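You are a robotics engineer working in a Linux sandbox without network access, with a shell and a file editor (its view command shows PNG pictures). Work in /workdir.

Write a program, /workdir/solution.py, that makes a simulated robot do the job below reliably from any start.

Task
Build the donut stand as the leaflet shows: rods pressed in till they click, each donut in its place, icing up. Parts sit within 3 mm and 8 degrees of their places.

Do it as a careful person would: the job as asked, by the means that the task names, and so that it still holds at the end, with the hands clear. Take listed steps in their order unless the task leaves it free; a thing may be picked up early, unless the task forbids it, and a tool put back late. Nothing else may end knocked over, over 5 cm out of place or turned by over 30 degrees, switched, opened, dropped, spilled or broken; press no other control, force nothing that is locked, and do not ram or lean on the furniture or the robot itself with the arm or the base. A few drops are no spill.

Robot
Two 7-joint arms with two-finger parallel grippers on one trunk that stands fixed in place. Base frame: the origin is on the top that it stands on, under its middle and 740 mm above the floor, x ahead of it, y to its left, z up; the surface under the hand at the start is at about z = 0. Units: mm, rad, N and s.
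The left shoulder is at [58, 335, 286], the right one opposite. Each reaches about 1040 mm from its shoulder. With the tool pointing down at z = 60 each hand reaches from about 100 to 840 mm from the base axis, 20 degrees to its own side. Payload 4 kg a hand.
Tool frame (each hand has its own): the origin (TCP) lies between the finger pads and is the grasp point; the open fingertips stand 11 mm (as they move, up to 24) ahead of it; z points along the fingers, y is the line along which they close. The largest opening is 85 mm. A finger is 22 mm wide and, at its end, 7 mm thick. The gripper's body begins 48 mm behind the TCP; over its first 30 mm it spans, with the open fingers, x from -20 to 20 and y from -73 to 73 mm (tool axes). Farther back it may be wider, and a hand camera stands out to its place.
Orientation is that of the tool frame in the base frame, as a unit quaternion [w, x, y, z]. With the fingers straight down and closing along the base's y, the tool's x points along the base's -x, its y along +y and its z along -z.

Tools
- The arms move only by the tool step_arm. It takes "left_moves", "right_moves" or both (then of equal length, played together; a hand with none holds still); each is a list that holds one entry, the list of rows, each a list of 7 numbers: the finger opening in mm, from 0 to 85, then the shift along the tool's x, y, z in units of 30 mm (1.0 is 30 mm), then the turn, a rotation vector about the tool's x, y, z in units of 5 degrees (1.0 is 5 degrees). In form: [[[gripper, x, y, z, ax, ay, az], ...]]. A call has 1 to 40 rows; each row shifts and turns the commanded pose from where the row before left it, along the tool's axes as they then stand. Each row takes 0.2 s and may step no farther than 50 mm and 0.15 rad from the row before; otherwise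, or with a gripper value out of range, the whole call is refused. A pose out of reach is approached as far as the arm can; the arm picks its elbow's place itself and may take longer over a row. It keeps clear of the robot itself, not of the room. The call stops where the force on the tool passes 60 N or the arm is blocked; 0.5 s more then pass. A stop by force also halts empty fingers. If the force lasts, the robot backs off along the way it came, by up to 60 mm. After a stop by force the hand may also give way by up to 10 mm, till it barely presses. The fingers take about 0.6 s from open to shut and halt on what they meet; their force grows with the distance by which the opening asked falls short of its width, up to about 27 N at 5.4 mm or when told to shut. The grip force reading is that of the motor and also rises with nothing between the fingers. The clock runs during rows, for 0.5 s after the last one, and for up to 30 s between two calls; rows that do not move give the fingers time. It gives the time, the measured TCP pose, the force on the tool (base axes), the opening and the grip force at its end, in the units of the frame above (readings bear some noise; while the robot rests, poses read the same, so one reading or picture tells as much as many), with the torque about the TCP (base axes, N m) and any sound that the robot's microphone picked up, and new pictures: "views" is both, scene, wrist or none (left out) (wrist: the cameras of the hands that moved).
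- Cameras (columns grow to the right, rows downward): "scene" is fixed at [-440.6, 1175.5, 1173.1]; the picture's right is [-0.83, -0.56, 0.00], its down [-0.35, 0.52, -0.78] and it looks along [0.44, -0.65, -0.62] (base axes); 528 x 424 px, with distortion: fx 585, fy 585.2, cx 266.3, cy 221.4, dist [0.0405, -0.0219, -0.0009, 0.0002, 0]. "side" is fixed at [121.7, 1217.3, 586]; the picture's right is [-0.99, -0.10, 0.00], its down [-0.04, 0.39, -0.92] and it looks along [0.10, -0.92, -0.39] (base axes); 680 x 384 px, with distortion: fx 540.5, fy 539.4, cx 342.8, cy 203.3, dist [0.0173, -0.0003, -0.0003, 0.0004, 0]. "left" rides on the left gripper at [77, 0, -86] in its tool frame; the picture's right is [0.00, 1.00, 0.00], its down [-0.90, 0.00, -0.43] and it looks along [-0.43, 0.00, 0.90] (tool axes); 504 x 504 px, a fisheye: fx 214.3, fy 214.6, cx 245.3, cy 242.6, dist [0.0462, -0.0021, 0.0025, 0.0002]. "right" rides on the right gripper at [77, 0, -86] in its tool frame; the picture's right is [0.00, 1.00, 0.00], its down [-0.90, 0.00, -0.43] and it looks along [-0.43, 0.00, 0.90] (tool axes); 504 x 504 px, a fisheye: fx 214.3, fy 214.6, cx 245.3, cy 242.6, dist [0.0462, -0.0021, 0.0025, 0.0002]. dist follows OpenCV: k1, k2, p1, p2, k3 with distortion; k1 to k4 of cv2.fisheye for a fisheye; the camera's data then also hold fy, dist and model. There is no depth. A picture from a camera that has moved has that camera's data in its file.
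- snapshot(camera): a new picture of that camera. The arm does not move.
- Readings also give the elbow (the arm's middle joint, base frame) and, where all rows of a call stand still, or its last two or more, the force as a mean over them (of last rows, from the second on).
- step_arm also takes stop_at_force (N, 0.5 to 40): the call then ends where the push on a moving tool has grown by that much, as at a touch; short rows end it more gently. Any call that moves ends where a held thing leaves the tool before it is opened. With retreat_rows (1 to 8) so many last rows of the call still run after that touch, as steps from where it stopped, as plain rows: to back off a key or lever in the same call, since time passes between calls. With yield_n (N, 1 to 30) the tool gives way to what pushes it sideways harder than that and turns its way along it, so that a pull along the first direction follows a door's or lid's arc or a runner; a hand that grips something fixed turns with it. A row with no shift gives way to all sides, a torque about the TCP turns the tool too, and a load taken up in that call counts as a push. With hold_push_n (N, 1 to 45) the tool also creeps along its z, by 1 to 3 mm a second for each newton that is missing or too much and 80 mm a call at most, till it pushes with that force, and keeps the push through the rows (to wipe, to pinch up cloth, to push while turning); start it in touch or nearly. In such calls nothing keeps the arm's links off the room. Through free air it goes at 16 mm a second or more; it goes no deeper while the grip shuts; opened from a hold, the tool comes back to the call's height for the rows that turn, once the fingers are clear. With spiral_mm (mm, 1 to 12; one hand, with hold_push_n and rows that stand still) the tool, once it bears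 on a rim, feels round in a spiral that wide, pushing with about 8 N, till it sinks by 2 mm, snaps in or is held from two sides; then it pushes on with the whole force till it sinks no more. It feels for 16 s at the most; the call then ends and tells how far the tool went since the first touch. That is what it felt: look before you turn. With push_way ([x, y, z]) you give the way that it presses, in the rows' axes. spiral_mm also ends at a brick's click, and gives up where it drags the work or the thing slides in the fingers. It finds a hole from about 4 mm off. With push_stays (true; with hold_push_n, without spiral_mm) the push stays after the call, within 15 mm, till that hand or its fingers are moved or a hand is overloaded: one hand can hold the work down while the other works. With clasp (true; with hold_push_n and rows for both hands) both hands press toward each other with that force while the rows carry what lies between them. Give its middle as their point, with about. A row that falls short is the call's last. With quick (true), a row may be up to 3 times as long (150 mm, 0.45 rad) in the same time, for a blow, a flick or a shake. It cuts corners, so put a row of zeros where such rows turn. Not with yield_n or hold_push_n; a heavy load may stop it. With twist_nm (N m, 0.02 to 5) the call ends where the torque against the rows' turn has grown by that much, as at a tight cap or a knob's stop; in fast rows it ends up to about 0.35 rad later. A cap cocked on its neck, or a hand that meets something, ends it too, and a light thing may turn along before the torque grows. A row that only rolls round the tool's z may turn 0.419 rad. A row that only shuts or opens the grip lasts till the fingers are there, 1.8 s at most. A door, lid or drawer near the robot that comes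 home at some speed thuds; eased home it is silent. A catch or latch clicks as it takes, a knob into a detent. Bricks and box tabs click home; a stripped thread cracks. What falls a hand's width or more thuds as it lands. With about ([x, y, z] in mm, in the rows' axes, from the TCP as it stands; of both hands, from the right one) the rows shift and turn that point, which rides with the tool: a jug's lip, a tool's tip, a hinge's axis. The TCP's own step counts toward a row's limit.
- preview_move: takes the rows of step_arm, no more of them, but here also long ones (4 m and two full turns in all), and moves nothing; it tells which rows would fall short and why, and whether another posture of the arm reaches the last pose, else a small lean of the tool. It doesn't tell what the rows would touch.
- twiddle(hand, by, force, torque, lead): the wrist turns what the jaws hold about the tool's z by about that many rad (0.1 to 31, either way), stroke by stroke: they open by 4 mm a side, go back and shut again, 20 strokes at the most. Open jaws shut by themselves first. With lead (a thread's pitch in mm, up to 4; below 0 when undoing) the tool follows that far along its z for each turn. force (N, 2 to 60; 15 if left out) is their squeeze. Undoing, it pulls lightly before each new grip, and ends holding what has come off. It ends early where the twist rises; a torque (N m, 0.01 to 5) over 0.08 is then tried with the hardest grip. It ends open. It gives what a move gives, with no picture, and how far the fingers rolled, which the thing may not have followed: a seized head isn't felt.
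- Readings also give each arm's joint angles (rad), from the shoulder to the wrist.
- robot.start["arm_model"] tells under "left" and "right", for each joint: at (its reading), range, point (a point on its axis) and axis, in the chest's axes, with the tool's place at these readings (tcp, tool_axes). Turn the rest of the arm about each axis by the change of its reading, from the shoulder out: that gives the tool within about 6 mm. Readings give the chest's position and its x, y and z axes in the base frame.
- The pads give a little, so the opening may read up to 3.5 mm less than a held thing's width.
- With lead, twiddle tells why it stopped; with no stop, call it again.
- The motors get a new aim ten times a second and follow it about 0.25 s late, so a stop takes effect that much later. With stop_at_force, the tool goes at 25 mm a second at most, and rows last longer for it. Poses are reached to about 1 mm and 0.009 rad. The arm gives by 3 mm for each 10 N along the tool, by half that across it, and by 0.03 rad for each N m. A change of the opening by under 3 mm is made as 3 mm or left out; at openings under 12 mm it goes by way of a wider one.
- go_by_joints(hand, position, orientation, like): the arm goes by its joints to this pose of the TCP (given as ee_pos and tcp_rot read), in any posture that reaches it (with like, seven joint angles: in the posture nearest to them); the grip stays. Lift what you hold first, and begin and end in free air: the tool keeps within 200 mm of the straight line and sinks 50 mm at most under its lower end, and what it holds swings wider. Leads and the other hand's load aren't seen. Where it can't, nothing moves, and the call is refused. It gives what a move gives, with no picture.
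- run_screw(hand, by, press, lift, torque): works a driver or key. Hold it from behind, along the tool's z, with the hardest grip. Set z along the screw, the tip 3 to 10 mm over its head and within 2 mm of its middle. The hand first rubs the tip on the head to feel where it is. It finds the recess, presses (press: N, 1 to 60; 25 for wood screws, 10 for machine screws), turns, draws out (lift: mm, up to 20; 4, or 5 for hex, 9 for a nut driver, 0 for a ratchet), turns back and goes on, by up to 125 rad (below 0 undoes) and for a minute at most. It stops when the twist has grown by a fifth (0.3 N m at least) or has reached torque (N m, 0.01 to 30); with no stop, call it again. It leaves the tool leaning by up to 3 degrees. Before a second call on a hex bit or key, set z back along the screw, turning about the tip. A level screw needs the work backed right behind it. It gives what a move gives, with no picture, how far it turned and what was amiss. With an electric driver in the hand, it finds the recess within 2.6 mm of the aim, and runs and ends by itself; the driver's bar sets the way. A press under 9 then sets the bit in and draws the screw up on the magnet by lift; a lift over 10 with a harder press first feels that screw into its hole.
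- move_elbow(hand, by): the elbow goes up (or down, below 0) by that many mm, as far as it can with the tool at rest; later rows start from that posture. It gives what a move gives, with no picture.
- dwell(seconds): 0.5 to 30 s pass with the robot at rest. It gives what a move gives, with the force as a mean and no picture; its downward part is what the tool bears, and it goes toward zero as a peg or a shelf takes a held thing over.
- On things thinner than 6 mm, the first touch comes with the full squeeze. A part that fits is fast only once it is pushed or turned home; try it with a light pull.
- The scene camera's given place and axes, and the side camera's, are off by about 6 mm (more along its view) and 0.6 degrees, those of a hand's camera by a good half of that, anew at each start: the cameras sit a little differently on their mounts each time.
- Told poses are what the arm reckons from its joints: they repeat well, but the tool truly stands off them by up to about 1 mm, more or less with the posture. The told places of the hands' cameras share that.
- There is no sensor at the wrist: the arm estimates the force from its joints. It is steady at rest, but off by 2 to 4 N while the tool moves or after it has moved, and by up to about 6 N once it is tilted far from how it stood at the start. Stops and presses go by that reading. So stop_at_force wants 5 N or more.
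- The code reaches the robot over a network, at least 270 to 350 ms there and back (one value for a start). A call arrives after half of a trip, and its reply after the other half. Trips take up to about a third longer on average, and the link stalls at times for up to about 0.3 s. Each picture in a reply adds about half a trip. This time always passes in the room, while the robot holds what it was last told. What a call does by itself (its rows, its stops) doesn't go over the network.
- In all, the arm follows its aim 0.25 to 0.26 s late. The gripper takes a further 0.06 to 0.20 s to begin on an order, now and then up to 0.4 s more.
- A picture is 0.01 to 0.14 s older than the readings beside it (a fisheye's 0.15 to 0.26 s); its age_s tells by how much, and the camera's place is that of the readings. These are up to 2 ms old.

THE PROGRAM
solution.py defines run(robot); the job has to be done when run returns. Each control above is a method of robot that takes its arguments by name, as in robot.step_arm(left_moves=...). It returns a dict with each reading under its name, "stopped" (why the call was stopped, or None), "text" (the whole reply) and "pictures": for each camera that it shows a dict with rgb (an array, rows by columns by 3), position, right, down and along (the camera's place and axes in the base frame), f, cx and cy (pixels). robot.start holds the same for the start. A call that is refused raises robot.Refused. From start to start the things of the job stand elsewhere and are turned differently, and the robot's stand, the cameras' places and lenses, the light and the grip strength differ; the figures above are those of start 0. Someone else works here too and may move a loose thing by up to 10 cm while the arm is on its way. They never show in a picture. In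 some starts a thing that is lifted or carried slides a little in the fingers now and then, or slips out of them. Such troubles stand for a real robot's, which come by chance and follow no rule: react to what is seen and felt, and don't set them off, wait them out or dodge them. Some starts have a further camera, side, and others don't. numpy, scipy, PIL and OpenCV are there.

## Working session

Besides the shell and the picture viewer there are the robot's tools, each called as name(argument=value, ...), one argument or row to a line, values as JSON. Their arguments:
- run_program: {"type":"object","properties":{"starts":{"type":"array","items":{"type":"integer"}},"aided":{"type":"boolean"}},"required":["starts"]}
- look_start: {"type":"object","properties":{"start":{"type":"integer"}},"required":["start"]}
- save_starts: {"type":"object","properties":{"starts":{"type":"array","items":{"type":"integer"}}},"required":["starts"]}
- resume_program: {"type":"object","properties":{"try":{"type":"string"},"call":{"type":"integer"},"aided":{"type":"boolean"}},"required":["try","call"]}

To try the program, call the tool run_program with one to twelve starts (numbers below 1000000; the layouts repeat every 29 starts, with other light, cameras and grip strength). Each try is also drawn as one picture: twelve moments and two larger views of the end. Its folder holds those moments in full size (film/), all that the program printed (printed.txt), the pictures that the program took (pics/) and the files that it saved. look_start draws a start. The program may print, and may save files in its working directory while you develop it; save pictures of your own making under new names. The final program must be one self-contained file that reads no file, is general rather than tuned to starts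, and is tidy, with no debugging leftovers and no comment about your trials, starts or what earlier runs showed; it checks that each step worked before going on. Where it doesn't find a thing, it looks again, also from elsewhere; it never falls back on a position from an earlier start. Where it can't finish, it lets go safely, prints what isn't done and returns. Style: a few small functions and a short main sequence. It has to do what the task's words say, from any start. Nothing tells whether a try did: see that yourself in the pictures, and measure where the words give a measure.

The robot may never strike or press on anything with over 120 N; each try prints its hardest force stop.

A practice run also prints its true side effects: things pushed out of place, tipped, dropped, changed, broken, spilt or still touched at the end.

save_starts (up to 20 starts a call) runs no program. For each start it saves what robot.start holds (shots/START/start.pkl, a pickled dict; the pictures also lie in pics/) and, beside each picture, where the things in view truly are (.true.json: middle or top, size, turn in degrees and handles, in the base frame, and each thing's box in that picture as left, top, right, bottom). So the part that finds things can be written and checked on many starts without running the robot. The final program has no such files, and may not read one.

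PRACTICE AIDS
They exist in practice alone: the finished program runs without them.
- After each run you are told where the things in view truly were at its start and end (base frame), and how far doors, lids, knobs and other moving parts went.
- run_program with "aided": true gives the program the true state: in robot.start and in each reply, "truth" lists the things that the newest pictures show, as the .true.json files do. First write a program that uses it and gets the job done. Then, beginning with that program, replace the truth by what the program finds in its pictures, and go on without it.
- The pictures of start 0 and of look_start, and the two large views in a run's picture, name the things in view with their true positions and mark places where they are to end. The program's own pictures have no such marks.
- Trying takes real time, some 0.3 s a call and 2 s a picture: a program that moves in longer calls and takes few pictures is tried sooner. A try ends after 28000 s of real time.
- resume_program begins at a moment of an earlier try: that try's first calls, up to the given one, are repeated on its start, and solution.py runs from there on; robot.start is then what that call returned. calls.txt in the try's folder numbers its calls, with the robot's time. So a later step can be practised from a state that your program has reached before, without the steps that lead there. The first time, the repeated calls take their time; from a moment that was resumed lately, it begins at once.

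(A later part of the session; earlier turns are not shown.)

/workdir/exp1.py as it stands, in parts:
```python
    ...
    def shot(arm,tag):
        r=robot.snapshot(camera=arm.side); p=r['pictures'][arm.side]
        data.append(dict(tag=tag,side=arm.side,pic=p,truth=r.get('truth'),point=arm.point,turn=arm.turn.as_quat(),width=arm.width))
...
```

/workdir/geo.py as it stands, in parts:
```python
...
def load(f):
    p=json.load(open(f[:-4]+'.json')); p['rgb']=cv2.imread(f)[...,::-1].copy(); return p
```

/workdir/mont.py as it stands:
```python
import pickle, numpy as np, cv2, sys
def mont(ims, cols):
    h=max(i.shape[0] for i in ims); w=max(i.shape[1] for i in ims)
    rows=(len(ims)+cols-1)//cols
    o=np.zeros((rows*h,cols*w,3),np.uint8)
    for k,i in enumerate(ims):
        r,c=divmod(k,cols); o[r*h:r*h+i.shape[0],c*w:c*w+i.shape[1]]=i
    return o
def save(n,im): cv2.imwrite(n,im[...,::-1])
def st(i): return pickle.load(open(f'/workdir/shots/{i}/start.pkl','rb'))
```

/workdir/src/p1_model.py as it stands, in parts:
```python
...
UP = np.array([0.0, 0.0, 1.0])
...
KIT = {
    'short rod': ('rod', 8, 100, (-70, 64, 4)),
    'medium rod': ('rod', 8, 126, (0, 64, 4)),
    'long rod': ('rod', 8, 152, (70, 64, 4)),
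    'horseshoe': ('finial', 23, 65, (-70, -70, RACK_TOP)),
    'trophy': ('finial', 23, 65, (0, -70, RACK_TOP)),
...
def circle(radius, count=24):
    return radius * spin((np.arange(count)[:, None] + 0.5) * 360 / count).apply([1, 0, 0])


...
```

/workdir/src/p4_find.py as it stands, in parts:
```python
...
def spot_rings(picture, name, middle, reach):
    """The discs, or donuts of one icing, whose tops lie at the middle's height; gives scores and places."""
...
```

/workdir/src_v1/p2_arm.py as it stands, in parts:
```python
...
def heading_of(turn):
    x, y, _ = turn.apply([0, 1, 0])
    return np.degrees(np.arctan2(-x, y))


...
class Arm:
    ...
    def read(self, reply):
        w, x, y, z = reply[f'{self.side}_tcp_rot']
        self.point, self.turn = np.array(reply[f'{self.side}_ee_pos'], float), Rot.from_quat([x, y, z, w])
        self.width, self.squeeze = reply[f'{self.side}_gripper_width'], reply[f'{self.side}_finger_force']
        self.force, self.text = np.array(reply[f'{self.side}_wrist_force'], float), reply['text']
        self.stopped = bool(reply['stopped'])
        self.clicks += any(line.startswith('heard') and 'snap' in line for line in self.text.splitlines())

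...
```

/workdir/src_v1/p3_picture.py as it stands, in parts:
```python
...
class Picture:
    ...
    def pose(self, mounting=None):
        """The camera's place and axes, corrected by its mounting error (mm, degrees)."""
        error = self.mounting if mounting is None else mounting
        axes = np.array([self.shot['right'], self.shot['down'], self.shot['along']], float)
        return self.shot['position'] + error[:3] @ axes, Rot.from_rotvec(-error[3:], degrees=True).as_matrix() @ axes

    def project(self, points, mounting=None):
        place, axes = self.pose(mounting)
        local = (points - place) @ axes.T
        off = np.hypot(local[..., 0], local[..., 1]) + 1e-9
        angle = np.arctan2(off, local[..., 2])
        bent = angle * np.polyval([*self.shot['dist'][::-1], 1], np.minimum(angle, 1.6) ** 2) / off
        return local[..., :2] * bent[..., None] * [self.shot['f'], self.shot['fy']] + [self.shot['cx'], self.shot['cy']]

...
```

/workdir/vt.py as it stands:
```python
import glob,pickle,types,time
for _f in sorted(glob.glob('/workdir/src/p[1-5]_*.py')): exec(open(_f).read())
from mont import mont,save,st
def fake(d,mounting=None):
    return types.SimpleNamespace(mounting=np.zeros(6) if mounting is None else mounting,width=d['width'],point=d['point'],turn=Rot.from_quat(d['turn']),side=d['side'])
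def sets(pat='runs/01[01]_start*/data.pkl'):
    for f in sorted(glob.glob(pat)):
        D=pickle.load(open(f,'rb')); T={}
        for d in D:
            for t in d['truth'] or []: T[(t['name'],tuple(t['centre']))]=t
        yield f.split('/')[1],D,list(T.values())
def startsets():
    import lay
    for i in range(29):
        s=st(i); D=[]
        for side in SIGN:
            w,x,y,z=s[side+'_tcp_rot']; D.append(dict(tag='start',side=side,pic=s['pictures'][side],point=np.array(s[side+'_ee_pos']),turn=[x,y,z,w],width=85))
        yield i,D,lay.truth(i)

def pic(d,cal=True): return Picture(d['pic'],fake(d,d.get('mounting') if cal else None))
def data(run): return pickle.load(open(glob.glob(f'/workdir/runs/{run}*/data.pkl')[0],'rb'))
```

```bash
cd /workdir
cat > tr.py <<'E'
# changes of truth between pictures
import sys,pickle,glob,numpy as np
for f in sorted(glob.glob(f'/workdir/runs/{sys.argv[1]}*/data.pkl')):
    D=pickle.load(open(f,'rb')); print('==',f.split('/')[3]); known=[]
    for k,d in enumerate(D):
        for t in d['truth'] or []:
            c=np.array(t['centre']); n=t['name'].replace(' ring donut','').replace(' finial','')
            if any(m==n and np.linalg.norm(c-q)<2.1 for m,q in known): continue
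            known.append((n,c))
            if k<12: continue
            rel=c-d['point']
            if np.linalg.norm(rel)<45: continue
            if any(np.hypot(*(c-b[1])[:2])<4 for b in d['built']) and t['tilt']<3: continue
            print(k,'#',d['n'],d['step'],n,c.tolist(),'tilt',t['tilt'],'yaw',t['yaw'],'tcp',d['point'].round())
E
python3 tr.py 020
```

```text
== 020_start1
41 # 275 ('vanilla', 'right') vanilla [305.0, 60.0, 18.0] tilt 0 yaw 129.0 tcp [ 330. -620.  330.]
== 020_start2
43 # 310 ('vanilla', 'left') vanilla [363.0, 319.0, 18.0] tilt 0 yaw -110.0 tcp [ 330. -620.  330.]
47 # 331 ('vanilla', 'left') vanilla [341.0, 245.0, 18.0] tilt 0 yaw -104.0 tcp [152. 100. 197.]
== 020_start3
35 # 238 ('strawberry', 'left') strawberry [322.0, -116.0, 18.0] tilt 0 yaw 104.0 tcp [ 294. -248.  203.]
46 # 327 ('strawberry', 'middle') strawberry [324.0, -119.0, 18.0] tilt 0 yaw 104.0 tcp [ 295. -358.  223.]
52 # 378 ('chocolate', 'left') chocolate [240.0, 11.0, 18.0] tilt 0 yaw -33.0 tcp [ 289. -253.  197.]
55 # 403 ('vanilla', 'middle') vanilla [402.0, -130.0, 18.0] tilt 0 yaw 118.0 tcp [ 297. -348.  223.]
58 # 429 ('strawberry', 'middle') strawberry [184.0, -65.0, 19.0] tilt 17 yaw 31.0 tcp [ 302. -225.  222.]
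58 # 429 ('strawberry', 'middle') chocolate [235.0, 18.0, 18.0] tilt 0 yaw -34.0 tcp [ 302. -225.  222.]
== 020_start4
== 020_start5
31 # 192 ('disc', 'right') oak disc [254.0, -660.0, 25.0] tilt 0 yaw -101.0 tcp [ 276. -605.   50.]
== 020_start6
== 020_start7
== 020_start8
```

```bash
cd /workdir && for s in 1 2 3 4 5; do echo == $s; grep ' grip \| ring \|no ring' runs/020_start$s/log.txt | grep -v 'grip [0-9]\.' | awk '{printf "%s ", ($3=="grip")? "G"$4"/"$5 : ($3=="no")?"NONE" : "r"$4}' | fold -w 220; echo; done; sed -n '/^#296/,/^#306/p;/^#322/,/^#336/p' runs/020_start2/log.txt | cut -c1-210
```

```text
== 1
r0.92 G53.10/39.90 r0.79 r0.88 G53.10/39.90 r0.69 r0.85 G54.00/39.30 r0.65 r0.84 G49.60/2.00 r0.49 r0.66 G49.60/1.10 NONE r0.87 G52.70/0.00 r0.87 G49.10/2.50 r0.38 r0.88 G49.10/1.10 r0.38 r0.84 G49.10/2.20 r0.47 r0.67 G4
9.60/0.90 NONE r0.74 G48.10/2.20 NONE r0.89 G49.10/0.70 r0.34 r0.83 G49.10/1.20 r0.35 G22.90/40.50 G22.90/39.20 G22.90/39.80 
== 2
r0.88 G53.50/38.10 r0.77 r0.89 G53.20/37.60 r0.60 r0.89 G53.50/37.80 r0.82 r0.86 G49.90/0.80 r0.47 r0.68 G49.20/1.50 r0.38 r0.82 G49.60/1.30 r0.41 r0.83 G50.90/4.80 r0.79 G49.20/0.00 NONE r0.85 G49.90/0.90 r0.57 r0.68 G5
0.40/0.90 r0.31 r0.66 G47.20/4.10 NONE r0.86 G49.60/1.00 r0.35 r0.85 G49.90/1.30 r0.41 G22.80/37.30 G22.80/37.00 G22.80/37.90 
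== 3
r0.88 G53.30/40.50 r0.79 r0.87 G55.90/40.90 NONE r0.86 G55.90/40.90 r0.68 r0.86 G49.10/1.40 r0.32 r0.62 G49.10/1.20 r0.33 r0.59 G49.10/2.00 r0.33 r0.82 G49.70/1.80 r0.40 r0.75 G49.70/2.30 r0.48 r0.62 G49.70/1.80 NONE r0.
67 G50.40/0.00 NONE r0.68 G50.70/5.90 NONE r0.81 G49.10/1.60 
== 4
r0.86 G53.60/22.30 NONE r0.87 G53.20/22.80 r0.66 r0.85 G55.60/22.30 r0.70 r0.81 G49.70/2.40 NONE r0.75 G51.20/4.00 r0.40 r0.85 G49.70/2.30 r0.34 r0.79 G50.10/1.50 r0.41 r0.77 G49.70/1.20 NONE r0.75 G49.10/1.90 r0.35 r0.7
4 G49.70/1.80 r0.32 r0.55 G49.70/1.80 NONE r0.79 G50.80/5.10 NONE G22.80/22.90 G22.80/22.80 G22.80/22.50 G69.90/22.50 
== 5
r0.87 G53.60/28.80 r0.79 r0.88 G54.50/29.50 NONE r0.87 r0.87 G54.70/29.60 r0.81 r0.85 G49.70/1.50 r0.50 r0.66 G49.70/1.40 r0.45 r0.77 G49.90/2.00 NONE r0.84 G49.20/1.40 r0.48 r0.81 G49.70/1.90 r0.48 r0.65 G49.70/1.30 NON
E r0.66 G49.70/1.10 r0.31 r0.87 G58.90/0.70 r0.81 G49.90/2.40 r0.37 r0.87 G49.70/1.30 r0.43 G22.80/29.80 G22.80/29.30 G22.80/29.50 G69.90/29.40 
#296 t602  . step r 370.0 317.1 92.4 F 2.6 -0.9 -0.1 w 67.60 0.10  
#297 t603  . step r 370.1 316.6 102.8 F 2.7 0.6 -1.2 w 67.60 0.10  
#298 t603 picture 41
#298 t603 ring 0.83 [0.00 1.50 0.00] [0.36 0.60 0.12] 0.67
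#299 t605  . step r 369.9 316.8 87.9 F 3.2 -0.5 1.1 w 67.60 0.00  
#300 t606  . step r 370.6 317.8 73.9 F 4.2 -0.4 1.5 w 67.60 0.10  
#301 t608  . step r 369.8 316.9 32.8 F 3.3 1.3 -0.2 w 67.60 0.10  
#302 t610  . step r 369.9 316.9 33.1 F 3.5 0.9 0.2 w 50.90 4.80  stopped in row 3 (right hand): the held thing left the tool; the commanded pose is now the measured one
#302 t610 grip 50.90 4.80 [-0.40 -0.29 0.36]
#303 t612  . step r 370.5 317.8 57.9 F 3.4 -1.0 -0.5 w 48.00 1.80  
#304 t613  . step r 370.5 318.4 92.8 F 3.3 -0.3 0.0 w 47.50 1.90  
#304 t613 TROUBLE the vanilla slipped out of the fingers
#305 t613 picture 42
#306 t615  . step r 370.3 318.2 92.5 F 3.2 -0.4 -0.5 w 60.80 0.00  
#322 t657  . step l 365.3 315.5 73.0 F -0.1 -0.2 -0.8 w 67.20 0.00  
#323 t659  . step l 365.5 314.7 32.7 F -0.9 0.9 -0.7 w 67.20 0.00  
#324 t661  . step l 366.0 314.8 33.0 F -1.0 0.7 -0.9 w 49.20 0.00  
#324 t661 grip 49.20 0.00 [0.41 -0.47 0.26]
#325 t663  . step l 365.9 315.1 58.2 F -0.7 1.2 0.3 w 49.20 0.10  
#326 t664  . step l 365.7 314.6 93.1 F 0.4 0.7 -0.5 w 49.20 0.10  
#327 t665  . step l 367.7 316.9 247.8 F 0.4 1.1 -0.4 w 49.20 0.20  
#327 t665 set left 280 0.77
#328 t670  . go_b l 151.3 99.1 248.0 F -1.5 0.7 -0.5 w 49.20 0.10 2.1 0.5 0.9 1.9 0.0 1.5 -2.4 
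#329 t671  . step l 151.9 99.7 203.1 F -0.5 -0.1 -0.2 w 49.20 0.10  
#330 t672  . step l 151.7 99.7 196.7 F -0.5 -0.1 -0.7 w 49.20 0.00  
#331 t672 picture 47
#331 t672 no ring
#331 t672 base [-1.57 0.79 0.07 0.17] 0.96
#332 t674  . step l 151.6 99.6 196.9 F -0.3 0.0 -0.7 w 49.20 0.00  
#333 t675  . step l 150.0 100.3 185.6 F 0.0 0.7 -0.6 w 49.20 0.10  
#334 t679  . step l 149.8 99.0 89.8 F -0.7 0.1 -0.2 w 49.20 0.00  
#334 t679 threaded [0.07 -0.66 -72.19] 71.50 [-0.70 0.10 -0.20]
#335 t681  . step l 149.7 98.9 89.9 F -0.8 0.3 -0.5 w 67.20 0.00  
#336 t682  . step l 149.8 99.2 105.1 F -0.6 0.8 -1.3 w 67.20 0.10  
```

```bash
cd /workdir && cat > slide.py <<'E'
import sys,pickle,glob,re,numpy as np
from scipy.spatial.transform import Rotation as Rot
for f in sorted(glob.glob(f'/workdir/runs/{sys.argv[1]}*/data.pkl')):
    D=pickle.load(open(f,'rb')); L=open(f.replace('data.pkl','log.txt')).read().split('\n'); out=[]
    base={int(l.split()[0][1:]) for l in L if ' base [' in l}
    for k,d in enumerate(D):
        if d['n'] not in base or not d['step']: continue
        nm=d['step'][0]
        if 'rod' in nm or nm=='sign':
            x=[l for l in L if (' rim ' in l or ' threaded ' in l) and d['n']<int(l.split()[0][1:])<d['n']+9]
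            out.append(nm[:2]+':'+','.join(l.split()[2][0]+l.split()[5].strip(']') for l in x)); continue
        c=[t for t in d['truth'] if nm in t['name'] and np.linalg.norm(np.array(t['centre'])-d['point'])<50]
        if not c: out.append(nm[:4]+':GONE'); continue
        R=Rot.from_quat(d['turn']); y=R.apply([0,1,0]); h=np.array([y[1],-y[0],0]); pitch=np.degrees(np.arcsin(R.apply([0,0,1])@h))
        r=np.array(c[0]['centre'])-d['point']
        out.append(f"{nm[:4]}({-pitch:.0f}):{r@h:.0f},{r[2]:.0f}"+(f",T{c[0]['tilt']}" if c[0]['tilt']>1 else ''))
    print(f.split('/')[3],' '.join(out))
E
python3 slide.py 020; sed -n '/^#420/,$p' runs/020_start3/log.txt | cut -c1-260;  sed -n '/^#63/,/^#72/p' runs/020_start8/log.txt | cut -c1-200
```

```text
020_start1 me:r-0.20,t-16.06 lo:t-15.00 sh:t-14.50 disc(36):-5,-18 disc(28):-3,-19 disc(36):-6,-20 stra(36):-6,-15 choc(36):-7,-16 vani(36):-6,-17 vani(36):-4,-21,T6 stra(36):-6,-16 choc(28):-4,-15 choc(36):-5,-15 vani(36):-5,-15 stra(36):-6,-15 rose(-12):4,2 hors(12):-2,4 trop(24):-4,1 si:t-16.26
020_start2 me:t-15.10 lo:t-14.90 sh:t-14.70 disc(36):-7,-19 disc(28):-6,-20 disc(36):-7,-19 stra(36):-6,-14 choc(36):-6,-16 vani(36):-6,-16 vani:GONE stra(36):-7,-15 choc(36):-5,-15 choc:GONE vani(36):-4,-16 stra(36):-5,-14 rose(12):-2,2 hors(0):-0,5 trop(-0):-0,3 si:t-16.33
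020_start3 me:t-16.40 lo:r-0.30,t-1.60 sh:t-16.30 disc(36):-7,-19 disc(28):-4,-18 disc(36):-5,-19 stra(36):-8,-15 choc(36):-6,-16 vani(36):-5,-15 vani(36):-5,-16 stra(36):-6,-15 choc(36):-6,-15 choc:GONE vani:GONE
020_start4 me:t-16.40 lo:t-15.90 sh:r-0.10,t-16.39 disc(36):-5,-19 disc(28):-3,-20 disc(36):-4,-18 stra(36):-7,-15 choc(36):-7,-16 vani(36):-7,-16 vani(36):-5,-15 stra(36):-6,-15 choc(36):-7,-16 choc(36):-7,-16 vani(36):-5,-15 stra(36):-7,-18 rose(0):0,4 hors(0):-1,4 trop(-0):0,3 si:t-16.19
020_start5 me:t-15.90 lo:t-15.91 sh:t-14.70 disc(36):-5,-18 disc(28):-4,-20 disc(36):-6,-19 stra(36):-6,-16 choc(36):-5,-16 vani(36):-5,-15 vani(36):-5,-15 stra(36):-7,-14 choc(36):-6,-16 choc(36):-6,-15 vani(36):-6,-16 stra(36):-7,-15 rose(24):-3,-0 hors(0):0,5 trop(0):1,4 si:t-16.09
020_start6 me:t-15.20 lo:t-14.90
020_start7 me:r-0.10,t-16.30 lo:r-0.40,t-1.30
020_start8 
#420 t955  . step l 316.6 7.5 32.9 F 1.4 -1.8 1.0 w 49.10 1.60  
#420 t955 grip 49.10 1.60 [-0.76 -0.06 0.16]
#421 t957  . step l 317.0 6.9 58.2 F 0.7 -0.3 -3.3 w 49.10 1.20  
#422 t958  . step l 316.7 7.0 93.4 F 0.6 -1.6 -3.8 w 49.10 1.50  
#423 t960  . step l 318.0 7.2 248.3 F 0.6 -1.6 -3.9 w 49.10 0.70  
#423 t960 set middle 140 0.72
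#424 t960 REFUSED go_by_joints it found no way there; nothing moved
#425 t960  . preview left hand would fall short: row 6, 7, 8, 9, 10, 11, 12, 13, 14, 15, 16, 17, 18, 19, 20, 21, 22, 23, 24 (row 6: joint 6 at its end (1 is at the shoulder); short by 11.0 mm and 0.087 rad; another postur
#426 t960  . preview every row is in reach
#427 t963  . step l 309.8 -68.1 247.6 F 2.1 1.9 -1.5 w 48.90 0.10  heard: thud | stopped in row 6 (left hand): the held thing left the tool; the commanded pose is now the measured one
#428 t964  . step l 301.6 -224.6 222.5 F 0.8 -0.4 -1.8 w 48.90 0.10  left hand out of reach, approached as far as the arm can: row 5 (row 5: the arm would meet the other arm; short by 21.0 mm and 0.0 rad)
#428 t964 TROUBLE the left hand does not reach [ 295. -351.  203.]
#429 t964 picture 58
#63 t209  . step r 344.1 -220.4 254.5 F -1.4 -0.5 0.8 w 7.60 36.80  
#64 t210  . step r 347.1 -215.9 303.3 F 0.6 0.2 -0.3 w 7.60 36.80  
#64 t210 set left 0 0.35
#65 t210 REFUSED go_by_joints it found no way there; nothing moved
#66 t210  . preview right hand would fall short: row 10, 11, 12, 13, 14, 15, 16, 17, 18, 19, 20, 21, 22 (row 10: joint 6, 7 at its end (1 is at the shoulder); short by 4.0 mm and 0.035 rad; another po
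#67 t210  . preview every row is in reach
#68 t217  . step r 318.8 150.6 302.9 F -2.1 0.1 1.3 w 0.00 28.50  heard: thud | stopped in row 25 (right hand): the held thing left the tool; the commanded pose is now the measured one
#69 t218  . step r 332.1 197.1 231.5 F -1.0 -1.1 0.5 w 0.00 29.20  
#70 t219  . step r 332.1 197.7 162.2 F -0.8 0.2 0.8 w 0.00 29.40  
#71 t219 picture 16
#71 t219 TROUBLE the medium rod slipped out of the fingers
#72 t219 picture 17
```

```bash
cd /workdir && sed -n '/^#9[5-9]/,$p' runs/020_start7/log.txt | cut -c1-250 | grep -v 'F [-0-9. ]* 1[0-9]\.[0-9] w' | head -30;  echo; sed -n '/^#116/,$p' runs/020_start6/log.txt | cut -c1-330; python3 - <<'E'
exec(open('/workdir/vt.py').read())
D=data('020_start8'); E=data('020_start3'); F=data('020_start7')
save('v/a.png',mont([D[17]['pic']['rgb'],D[19]['pic']['rgb'],D[20]['pic']['rgb'],E[58]['pic']['rgb'],F[-2]['pic']['rgb'],F[-1]['pic']['rgb']],3))
E
```

```text
#95 t254  . step r 368.3 -368.3 328.8 F -0.4 1.2 -2.2 w 7.90 42.30  
#95 t254 set middle 200 0.37
#96 t261  . go_b r 238.8 41.8 328.6 F 0.0 0.7 -0.8 w 7.90 41.70 1.1 0.2 0.0 1.5 -0.0 1.4 0.5 
#97 t263  . step r 239.1 42.0 283.4 F -1.2 0.0 -0.6 w 7.90 41.30  
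#98 t264  . step r 238.6 42.3 187.3 F -1.6 0.5 -0.3 w 7.90 41.70  
#99 t264 picture 19
#99 t264 base [-0.62 -0.22 -0.09 0.47] 1.00
#100 t265  . step r 238.5 42.1 187.7 F -1.5 0.6 0.0 w 7.90 41.00  
#101 t266  . step r 238.4 42.0 157.0 F -0.2 1.6 -0.3 w 7.90 41.20  
#102 t268  . step r 237.7 41.7 132.2 F -2.7 2.2 2.1 w 7.90 41.40  stopped in row 4 (right hand): the force on the tool changed by as much as was asked; the commanded pose now lies on the row's line, as far along as the tool got
#102 t268 rim [-0.58 -0.77 -0.40] [-2.70 2.20 2.10]
#103 t286  . step r 237.6 42.0 131.4 F -4.1 0.8 6.7 w 7.70 41.90  the right tool went since the first touch: [-0.1, 0.0, -0.6]
#104 t287  . step r 238.1 41.3 131.3 F 0.9 1.0 0.0 w 7.70 41.70  stopped in row 2 (right hand): the force on the tool changed by as much as was asked; the commanded pose now lies on the row's line, as far along as the tool got
#104 t287 threaded [-0.80 -0.87 -1.30] 18.00 [0.90 1.00 0.00]
#105 t288  . step r 237.8 41.2 131.3 F -1.4 0.7 5.7 w 7.70 42.10  
#108 t291  . step r 238.3 43.6 131.2 F -2.6 -0.5 23.8 w 7.70 41.40  
#109 t292  . step r 238.5 44.8 130.9 F -3.2 0.1 27.8 w 7.70 42.00  
#110 t293  . step r 239.6 43.4 132.8 F -0.5 1.9 -2.1 w 7.70 41.30  
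#111 t310  . step r 239.7 44.0 129.5 F -3.1 3.1 7.7 w 7.70 41.40  the right tool went since the first touch: [-0.3, 0.1, -1.3]
#114 t313  . step r 240.1 46.6 129.0 F -3.7 2.7 23.5 w 7.70 41.90  
#115 t314  . step r 239.8 49.3 127.9 F -4.7 3.5 26.9 w 7.70 41.50  
#116 t315  . step r 240.6 48.6 127.8 F -3.7 1.6 5.3 w 7.70 42.20  
#117 t332  . step r 238.9 50.6 118.0 F -0.9 -1.6 5.6 w 7.70 41.80  the right tool went since the first touch: [-1.6, 1.9, -9.8]
#118 t333  . step r 238.8 52.1 117.1 F -1.1 1.1 8.7 w 7.70 41.90  
#122 t337  . step r 239.2 53.6 105.3 F -0.9 4.9 7.7 w 7.70 41.30  
#123 t338  . step r 239.3 52.8 100.6 F -1.8 4.3 3.1 w 7.70 41.70  
#123 t338 TROUBLE the rod did not click
#124 t338 picture 20

#116 t291  . step r 378.3 -195.0 86.3 F -1.4 -0.6 -3.0 w 8.00 28.90  
#117 t292  . step r 377.4 -195.4 176.2 F -0.2 -0.4 -2.8 w 8.00 28.30  
#118 t294  . step r 379.6 -195.8 277.3 F 0.5 0.1 -4.5 w 8.00 28.10  
#118 t294 set right 320 0.60
#119 t305  . go_b r 166.0 -58.9 277.1 F 0.5 -1.3 -1.9 w 8.00 28.60 2.8 -0.3 1.4 2.0 0.3 1.2 -1.1 
#120 t306  . step r 166.0 -59.1 231.2 F -0.4 -0.5 -2.6 w 8.00 29.20  
#121 t307  . step r 167.2 -57.8 214.9 F 0.4 -1.2 -2.8 w 8.00 28.90  right hand out of reach, approached as far as the arm can: row 1 (row 1: joint 1 at its end (1 is at the shoulder); short by 16.0 mm and 0.0 rad)
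#121 t307 TROUBLE the right hand does not reach [167. -58. 136.]
#122 t307 picture 21
```

View /workdir/v/a.png

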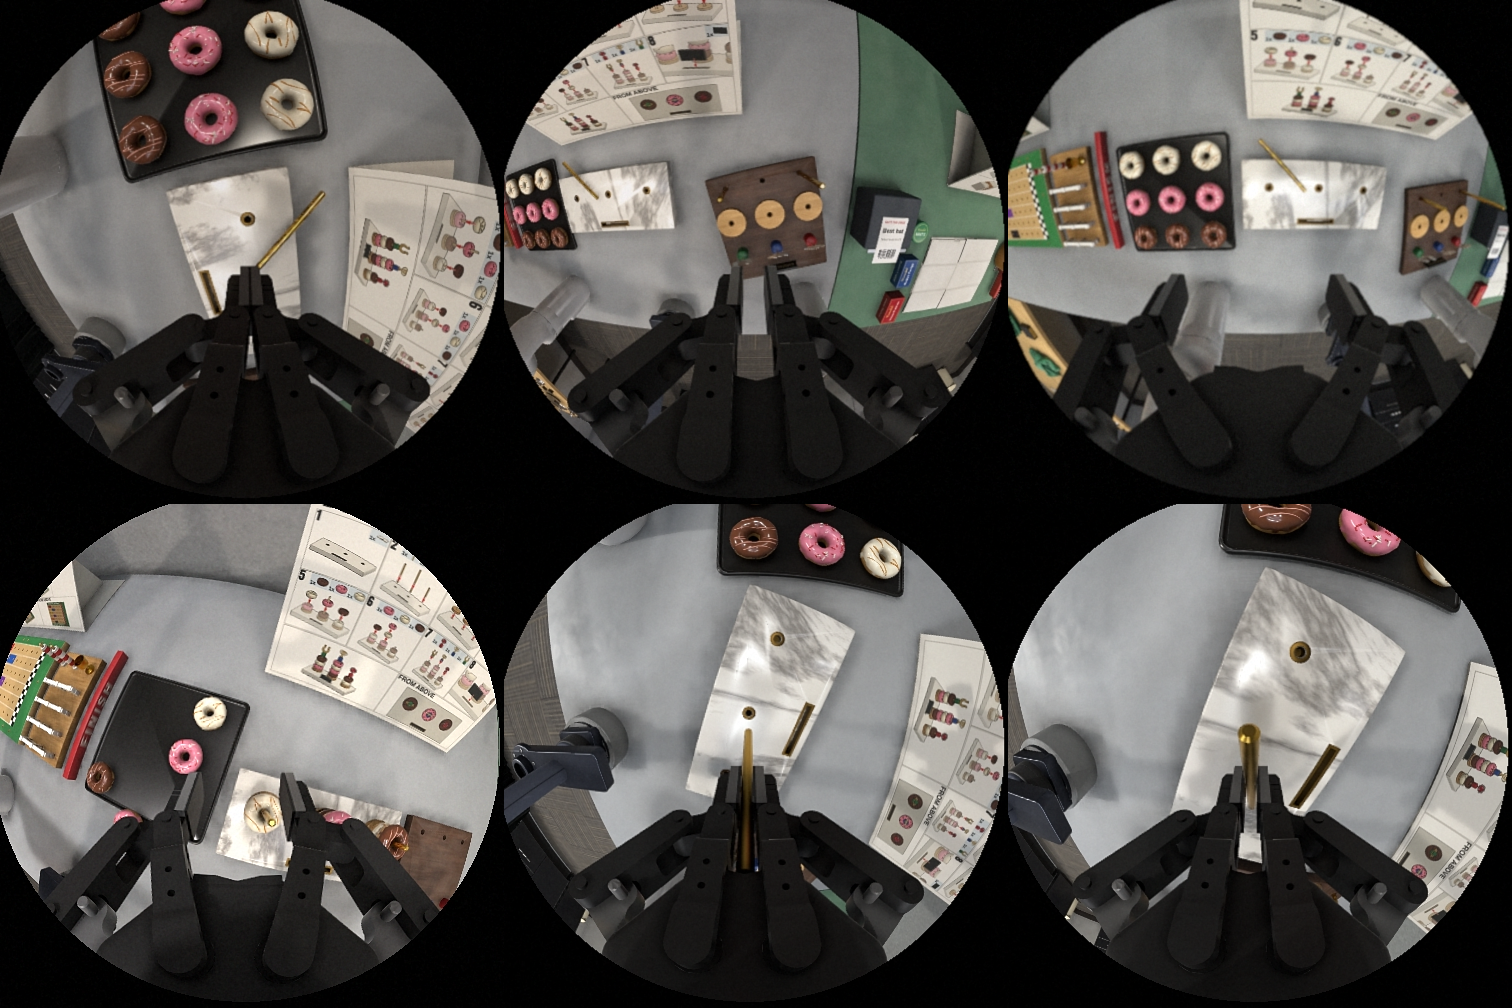

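```bash
cd /workdir
sed -n '/^#46[5-9]/,/^#477/p' runs/020_start2/log.txt | cut -c1-160 | tail -8; grep -A1 'take \(rose\|sign\)' runs/020_start2/log.txt | grep take;  sed -n '/^#586/,/^#589/p' runs/020_start2/log.txt | cut -c1-300; grep 'stock\|TROUBLE\| rack \|take rose' runs/020_start4/log.txt | cut -c1-150; grep -A22 'take horseshoe' runs/020_start1/log.txt | grep -v ' \. ' | cut -c1-120;  grep -A32 'take horseshoe' runs/020_start1/log.txt | tail -9 | cut -c1-150
```

```text
#472 t927  . step l 288.3 -186.7 117.6 F 0.3 0.3 -0.2 w 37.20 0.00  
#473 t928  . step l 284.0 -189.2 102.9 F -0.7 0.0 1.7 w 37.20 0.00  
#474 t929  . step l 284.5 -189.7 87.4 F -0.7 0.3 1.5 w 37.20 0.00  
#475 t931  . step l 284.7 -188.9 46.8 F -0.6 0.8 0.9 w 37.20 0.10  
#476 t933  . step l 284.5 -189.0 47.3 F -0.8 0.6 1.3 w 0.00 27.70  
#476 t933 grip 0.00 27.70 [0.01 0.32 -0.24]
#476 t933 TROUBLE the fingers missed the rose
#477 t933 picture 65
#466 t913 take rose left 0 23 0 0.53
#488 t963 take rose left 0 23 0 0.53
#510 t1011 take rose left -12 23 180 0.62
#585 t1128 take sign left -20 6 180 1.22
#599 t1162 take sign left -20 6 180 0.94
#586 t1130  . step l 234.1 58.9 299.6 F -2.2 1.0 2.0 w 16.10 0.10  
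#587 t1133  . go_b l 161.0 -268.2 323.1 F -2.4 2.0 -0.6 w 16.10 0.00 1.0 0.6 -0.8 1.2 0.6 1.2 -0.5 
#588 t1135  . step l 161.3 -268.1 240.6 F -1.2 2.3 0.3 w 16.10 0.00  left hand out of reach, approached as far as the arm can: row 3 (row 3: the arm would meet the other arm; short by 22.0 mm and 0.0 rad)
#588 t1135 TROUBLE the left hand does not reach [ 161. -268.  115.]
#589 t1135 picture 83
#9 t33 stock 1.11 [288.00 -845.30 240.00] 18
#40 t130 stock 1.11 [285.00 -841.03 240.00] 18
#45 t149 rack [-4.56 -2.56 1.34 0.04] 0.99
#71 t199 rack [0.64 -0.26 -0.06 -0.11] 1.00
#97 t250 rack [-0.06 -0.12 0.08 0.34] 1.00
#396 t786 TROUBLE no hand has room to bring the strawberry
#407 t819 stock 0.86 [285.00 -840.64 240.00] 18
#407 t819 TROUBLE no hand has room to bring the strawberry
#417 t847 stock 0.46 [342.00 509.95 252.00] 19
#441 t893 take rose right -24 23 0 0.49
#447 t912 rack [1.07 5.00 -0.40 -7.19] 0.13
#447 t912 TROUBLE the rack is not where it was
#458 t940 stock 0.87 [285.00 -842.08 240.00] 19
#458 t940 take rose right 0 23 0 0.53
#464 t960 rack [-4.70 -1.44 1.36 -0.22] 1.00
#489 t1013 rack [-0.20 0.11 0.00 0.10] 1.00
#514 t1065 rack [-0.20 0.75 0.17 0.20] 1.00
#539 t1113 rack [-0.69 0.55 -0.01 -0.47] 1.00
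#477 t980 take horseshoe left -12 23 180 0.50
#483 t999 picture 68
#483 t999 rack [-1.09 3.20 0.32 0.70] 0.99
#488 t1006 grip 22.90 39.20 [0.21 0.09 0.09]
#491 t1011 set left 180 0.69
#495 t1021 picture 69
#495 t1021 base [-0.99 1.79 0.33 -0.28] 0.97
#497 t1023  . step l 168.0 -178.6 187.3 F 0.5 -0.4 0.3 w 22.50 39.80  
#498 t1026  . step l 168.0 -178.6 150.0 F 1.0 0.4 5.1 w 22.50 39.70  
#498 t1026 threaded [-0.09 -0.23 -13.40] 16.00 [1.00 0.40 5.10]
#499 t1028  . step l 168.0 -178.5 149.9 F 1.1 -0.2 0.7 w 37.60 0.10  
#500 t1029  . step l 168.0 -178.2 162.9 F 1.1 0.2 -0.7 w 37.60 0.00  
#501 t1030  . step l 168.1 -178.6 231.2 F -0.6 0.1 -0.1 w 37.60 0.10  
#502 t1030 picture 70
#503 t1032  . step l 169.2 -179.4 275.6 F -0.5 1.3 1.0 w 37.60 0.00  
#503 t1032 STEP 17 trophy middle
```

```bash
cd /workdir && sed -n '/^#487/,/^#497/p' runs/020_start1/log.txt | grep ' \. ' | cut -c1-150; python3 - <<'E'
exec(open('/workdir/vt.py').read())
D=data('020_start1')
for k in (68,69,70):
    d=D[k]; print(k,[(t['centre'],t['yaw'],t['tilt']) for t in d['truth'] if 'horse' in t['name']],heading_of(Rot.from_quat(d['turn'])))
for s in (1,2,4,5):
    D=data(f'020_start{s}')
    for k,d in enumerate(D):
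        if d['step'] and d['step'][0] in('rose','horseshoe','trophy'):
            for t in d['truth']:
                if d['step'][0] in t['name'] and np.linalg.norm(t['centre']-d['point'])<20: print(s,k,t['name'],round((t['yaw']-heading_of(Rot.from_quat(d['turn']))+90)%180-90,1),t['tilt'],d['width'])
E4=data('020_start4'); D=data('020_start1')
z=lambda d:cv2.resize(d['pic']['rgb'][190:400,145:355],(504,504),interpolation=cv2.INTER_CUBIC)
save('v/a.png',mont([z(D[68]),z(D[69]),E4[1]['pic']['rgb']],3))
E
```

```text
#487 t1004  . step l 258.8 -391.3 49.2 F -1.1 -2.0 0.1 w 36.80 0.00  
#488 t1006  . step l 258.9 -391.3 49.4 F -0.7 -2.0 0.3 w 22.90 39.20  
#489 t1008  . step l 259.1 -391.7 74.5 F 0.6 -1.0 0.3 w 22.90 39.80  
#490 t1009  . step l 258.7 -391.1 130.0 F -0.5 0.6 -1.3 w 22.50 39.80  
#491 t1011  . step l 233.6 -304.2 247.9 F 0.3 -1.3 0.7 w 22.50 40.00  
#492 t1018  . go_b l 169.3 -180.0 274.8 F 1.1 1.1 2.0 w 22.50 39.70 1.5 0.6 0.0 1.2 0.2 1.4 -1.8 
#493 t1020  . step l 169.0 -179.6 230.5 F -0.2 0.1 -0.3 w 22.50 39.40  
#494 t1021  . step l 169.3 -179.3 198.5 F 0.3 0.2 1.6 w 22.50 39.70  
#496 t1022  . step l 169.0 -180.5 198.7 F 0.6 0.3 1.4 w 22.50 40.20  
#497 t1023  . step l 168.0 -178.6 187.3 F 0.5 -0.4 0.3 w 22.50 39.80  
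68 [([260.0, -393.0, 52.0], -84.0, 0)] 96.2649452372437
69 [([171.0, -178.0, 202.0], 7.0, 1)] -161.974702355041
70 [([170.0, -177.0, 153.0], 7.0, 0)] -161.3866903839307
1 66 rose finial -0.4 0 22.9
1 69 horseshoe finial -11.0 1 22.5
1 72 trophy finial -0.4 0 22.9
2 75 rose finial -0.5 0 22.8
2 78 horseshoe finial 0.4 0 22.8
2 81 trophy finial -0.5 0 22.8
4 71 rose finial -0.2 0 22.8
4 74 horseshoe finial -0.0 0 22.8
4 77 trophy finial -0.1 0 22.8
5 71 rose finial -0.3 1 22.8
5 74 horseshoe finial -0.4 1 22.8
5 77 trophy finial 0.6 0 22.8
```

View /workdir/v/a.png

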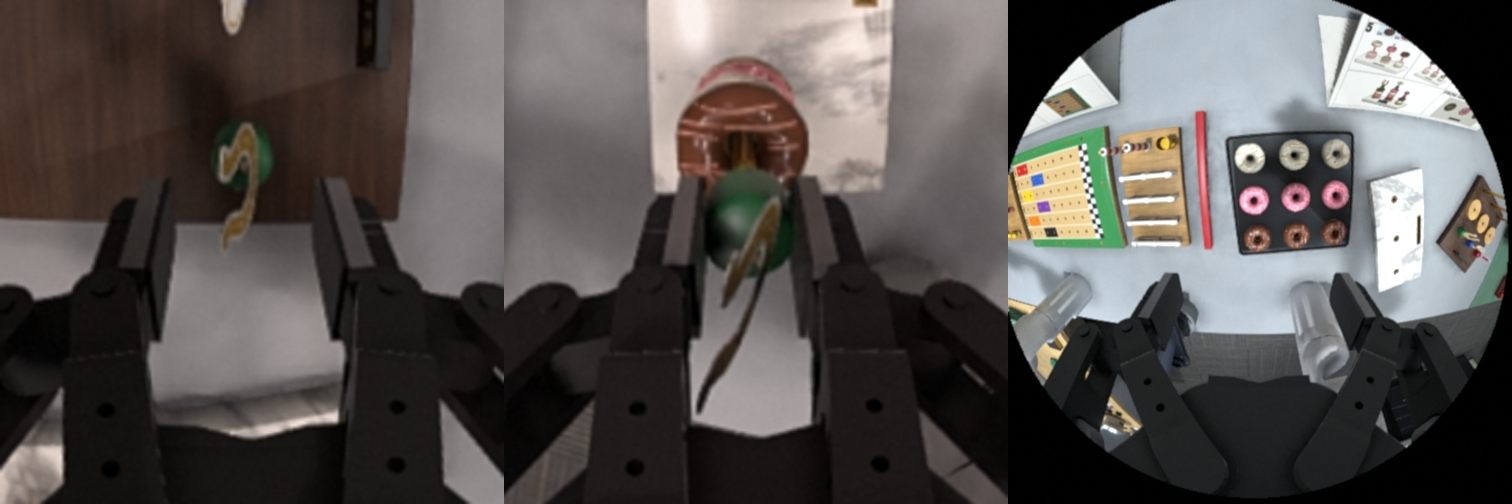

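```bash
cd /workdir
python3 - <<'E'
exec(open('/workdir/vt.py').read())
D=data('020_start4'); p=pic(D[1]); cam=p.pose()[0]
print([(round(float(s),2),q.round().tolist()) for s,q in spot_rings(p,'strawberry',np.array([270,cam[1],26]),300)])
for c in ([303,-199],[310,-277],[317,-356]):
    rgb,_=p.read(p.project(np.array([*c,29])+circle(17,36))[None]); l=np.log(rgb[0]+3); print(np.median(l[:,0]-l[:,1]),np.median(l[:,2]-l[:,1]),np.median(rgb[0],0),np.median(p.read(p.project(np.array([*c,29])+circle(17,36))[None],p.shot['rgb'])[0][0],0))
ims=[]
for s in (1,2,3,4,5,6,7):
    D=data(f'020_start{s}'); L=open(f'runs/020_start{s}/log.txt').read().split('\n'); base={int(l.split()[0][1:]) for l in L if ' base [' in l}
    for d in D:
        if d['n'] in base and 'rod' in d['step'][0] and (s in (3,7) or d['step'][0]=='long rod'):
            p=pic(d); R=Rot.from_quat(d['turn']); Lr=KIT[d['step'][0]][2]; S=10
            f=d['point']+R.apply([0,0,Lr-43]); u=p.project(f); x0,y0=int(u[0])-10,int(u[1])-22
            im=cv2.resize(d['pic']['rgb'][y0:y0+36,x0:x0+21],None,fx=S,fy=S,interpolation=cv2.INTER_CUBIC)
            for q in np.vstack([p.project(f+circle(3,16)),p.project(f+circle(4,16)+UP)]): cv2.circle(im,tuple(((q-[x0,y0]+0.5)*S).astype(int)),1,(0,0,255),-1)
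            cv2.putText(im,f"{s} {d['step'][0][:2]}",(2,15),0,0.6,(255,0,0),2); ims.append(im)
save('v/a.png',mont(ims,5))
E
```

```text
[(0.81, [322.0, -357.0, 26.0]), (0.78, [315.0, -278.0, 26.0]), (0.43, [308.0, -200.0, 26.0])]
0.33292055 0.09839845 [265.8929  188.47292 208.61134] [254. 190. 218.]
0.44817758 0.105157614 [249.29608 159.02753 175.6139 ] [236.5 161.  183.5]
0.48957658 0.105573416 [214.81296 128.61206 144.62814] [206.5 130.5 150.5]
```

View /workdir/v/a.png

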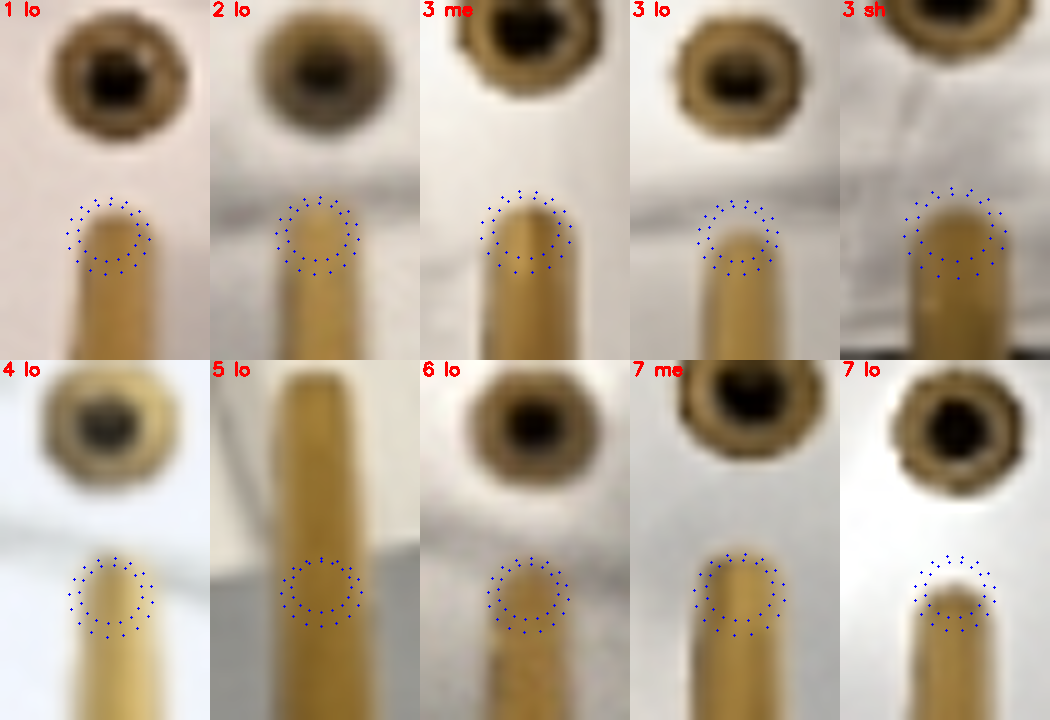

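```bash
cd /workdir && sed -n '/^#22[4-9]/,/^#240/p' runs/020_start3/log.txt | cut -c1-190; sed -n '/^#39[3-9]/,/^#403/p' runs/020_start3/log.txt | cut -c1-150; sed -n '/^#40[3-6]/p' runs/020_start5/log.txt | cut -c1-150
```

```text
#224 t534  . step r 324.7 -148.0 177.0 F 2.2 0.9 -1.3 w 49.10 1.10  
#225 t535  . step r 324.3 -147.1 248.5 F 0.3 -0.4 -2.3 w 49.10 1.50  
#225 t535 set left 160 0.99
#226 t535 REFUSED go_by_joints it found no way there; nothing moved
#227 t535  . preview every row is in reach
#228 t539  . step r 290.8 -252.5 248.0 F 1.0 1.6 -0.3 w 49.10 1.30  
#229 t541  . step r 290.4 -252.5 202.6 F 0.7 2.0 0.2 w 49.10 1.70  
#230 t542  . step r 290.9 -252.6 197.8 F 1.1 0.9 1.0 w 49.10 1.00  
#231 t542 picture 34
#231 t542 ring 0.32 [-4.50 -4.50 0.00] [-4.47 -4.39 -0.02] 0.27
#231 t542 base [-0.15 0.30 -0.02 0.09] 0.97
#232 t543  . step r 290.7 -252.5 197.9 F 0.9 1.1 1.2 w 49.10 1.30  
#233 t544  . step r 295.0 -247.4 186.4 F 0.9 2.5 1.2 w 49.10 1.20  
#234 t547  . step r 294.2 -247.5 145.1 F -0.3 1.6 1.4 w 49.10 0.70  stopped in row 5 (right hand): the held thing left the tool; the commanded pose is now the measured one
#234 t547 threaded [-0.68 -0.25 -17.35] 97.50 [-0.30 1.60 1.40]
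#235 t549  . step r 294.2 -247.5 145.1 F 0.5 1.5 0.6 w 67.10 0.10  
#236 t550  . step r 294.4 -247.7 160.3 F 1.3 1.8 0.2 w 67.10 0.10  
#237 t551  . step r 294.1 -247.7 202.8 F 0.8 1.6 -0.3 w 67.10 0.00  
#238 t551 picture 35
#239 t553  . step r 289.6 -252.4 247.5 F 0.0 1.1 -0.2 w 67.10 0.10  
#239 t553 STEP 7 chocolate middle
#239 t553 take chocolate right -36 54 100 0.60
#240 t556  . step r 289.6 -252.4 247.6 F 0.4 0.9 1.1 w 67.10 0.00  
#393 t894  . step l 392.7 -146.7 88.0 F 1.4 0.7 -0.1 w 67.10 0.10  
#394 t895  . step l 393.6 -146.4 72.7 F 0.6 -1.1 -0.6 w 67.10 0.00  
#395 t898  . step l 392.3 -146.7 33.2 F 2.5 -1.3 -0.6 w 67.10 0.00  
#396 t900  . step l 392.6 -146.1 32.9 F 1.9 -2.0 -1.6 w 50.70 5.90  stopped in row 3 (left hand): the held thing left the tool; the commanded pose is 
#396 t900 grip 50.70 5.90 [-0.68 0.37 0.16]
#397 t902  . step l 393.1 -146.2 57.6 F 0.2 -1.6 -2.5 w 49.70 1.00  
#398 t904  . step l 392.4 -146.3 92.3 F 1.0 0.2 -0.1 w 49.10 0.50  
#399 t906  . step l 395.2 -145.1 246.9 F 2.2 -0.6 -1.3 w 48.90 0.10  
#399 t906 set middle 140 0.72
#400 t916  . go_b l 284.9 -330.8 247.6 F 0.1 -0.2 -2.6 w 48.90 0.20 1.0 0.8 -0.1 1.0 -0.6 1.2 1.4 
#401 t918  . step l 295.9 -349.0 202.8 F 0.3 -0.7 -0.7 w 48.90 0.10  
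#402 t919  . step l 296.7 -348.3 223.0 F 0.2 -1.6 -1.9 w 48.90 0.10  
#403 t919 picture 55
#403 t888  . step r 326.3 1.0 88.1 F -0.4 -0.4 0.0 w 67.20 0.10  
#404 t889  . step r 326.1 1.2 73.4 F -1.5 -1.4 0.9 w 67.20 0.00  
#405 t892  . step r 326.1 0.5 33.5 F -1.0 -0.2 0.5 w 67.20 0.10  
#406 t894  . step r 326.3 0.5 33.7 F -1.0 -0.3 0.3 w 58.90 0.70  
#406 t894 grip 58.90 0.70 [0.56 -0.55 0.96]
#406 t894 TROUBLE the fingers missed the vanilla
```

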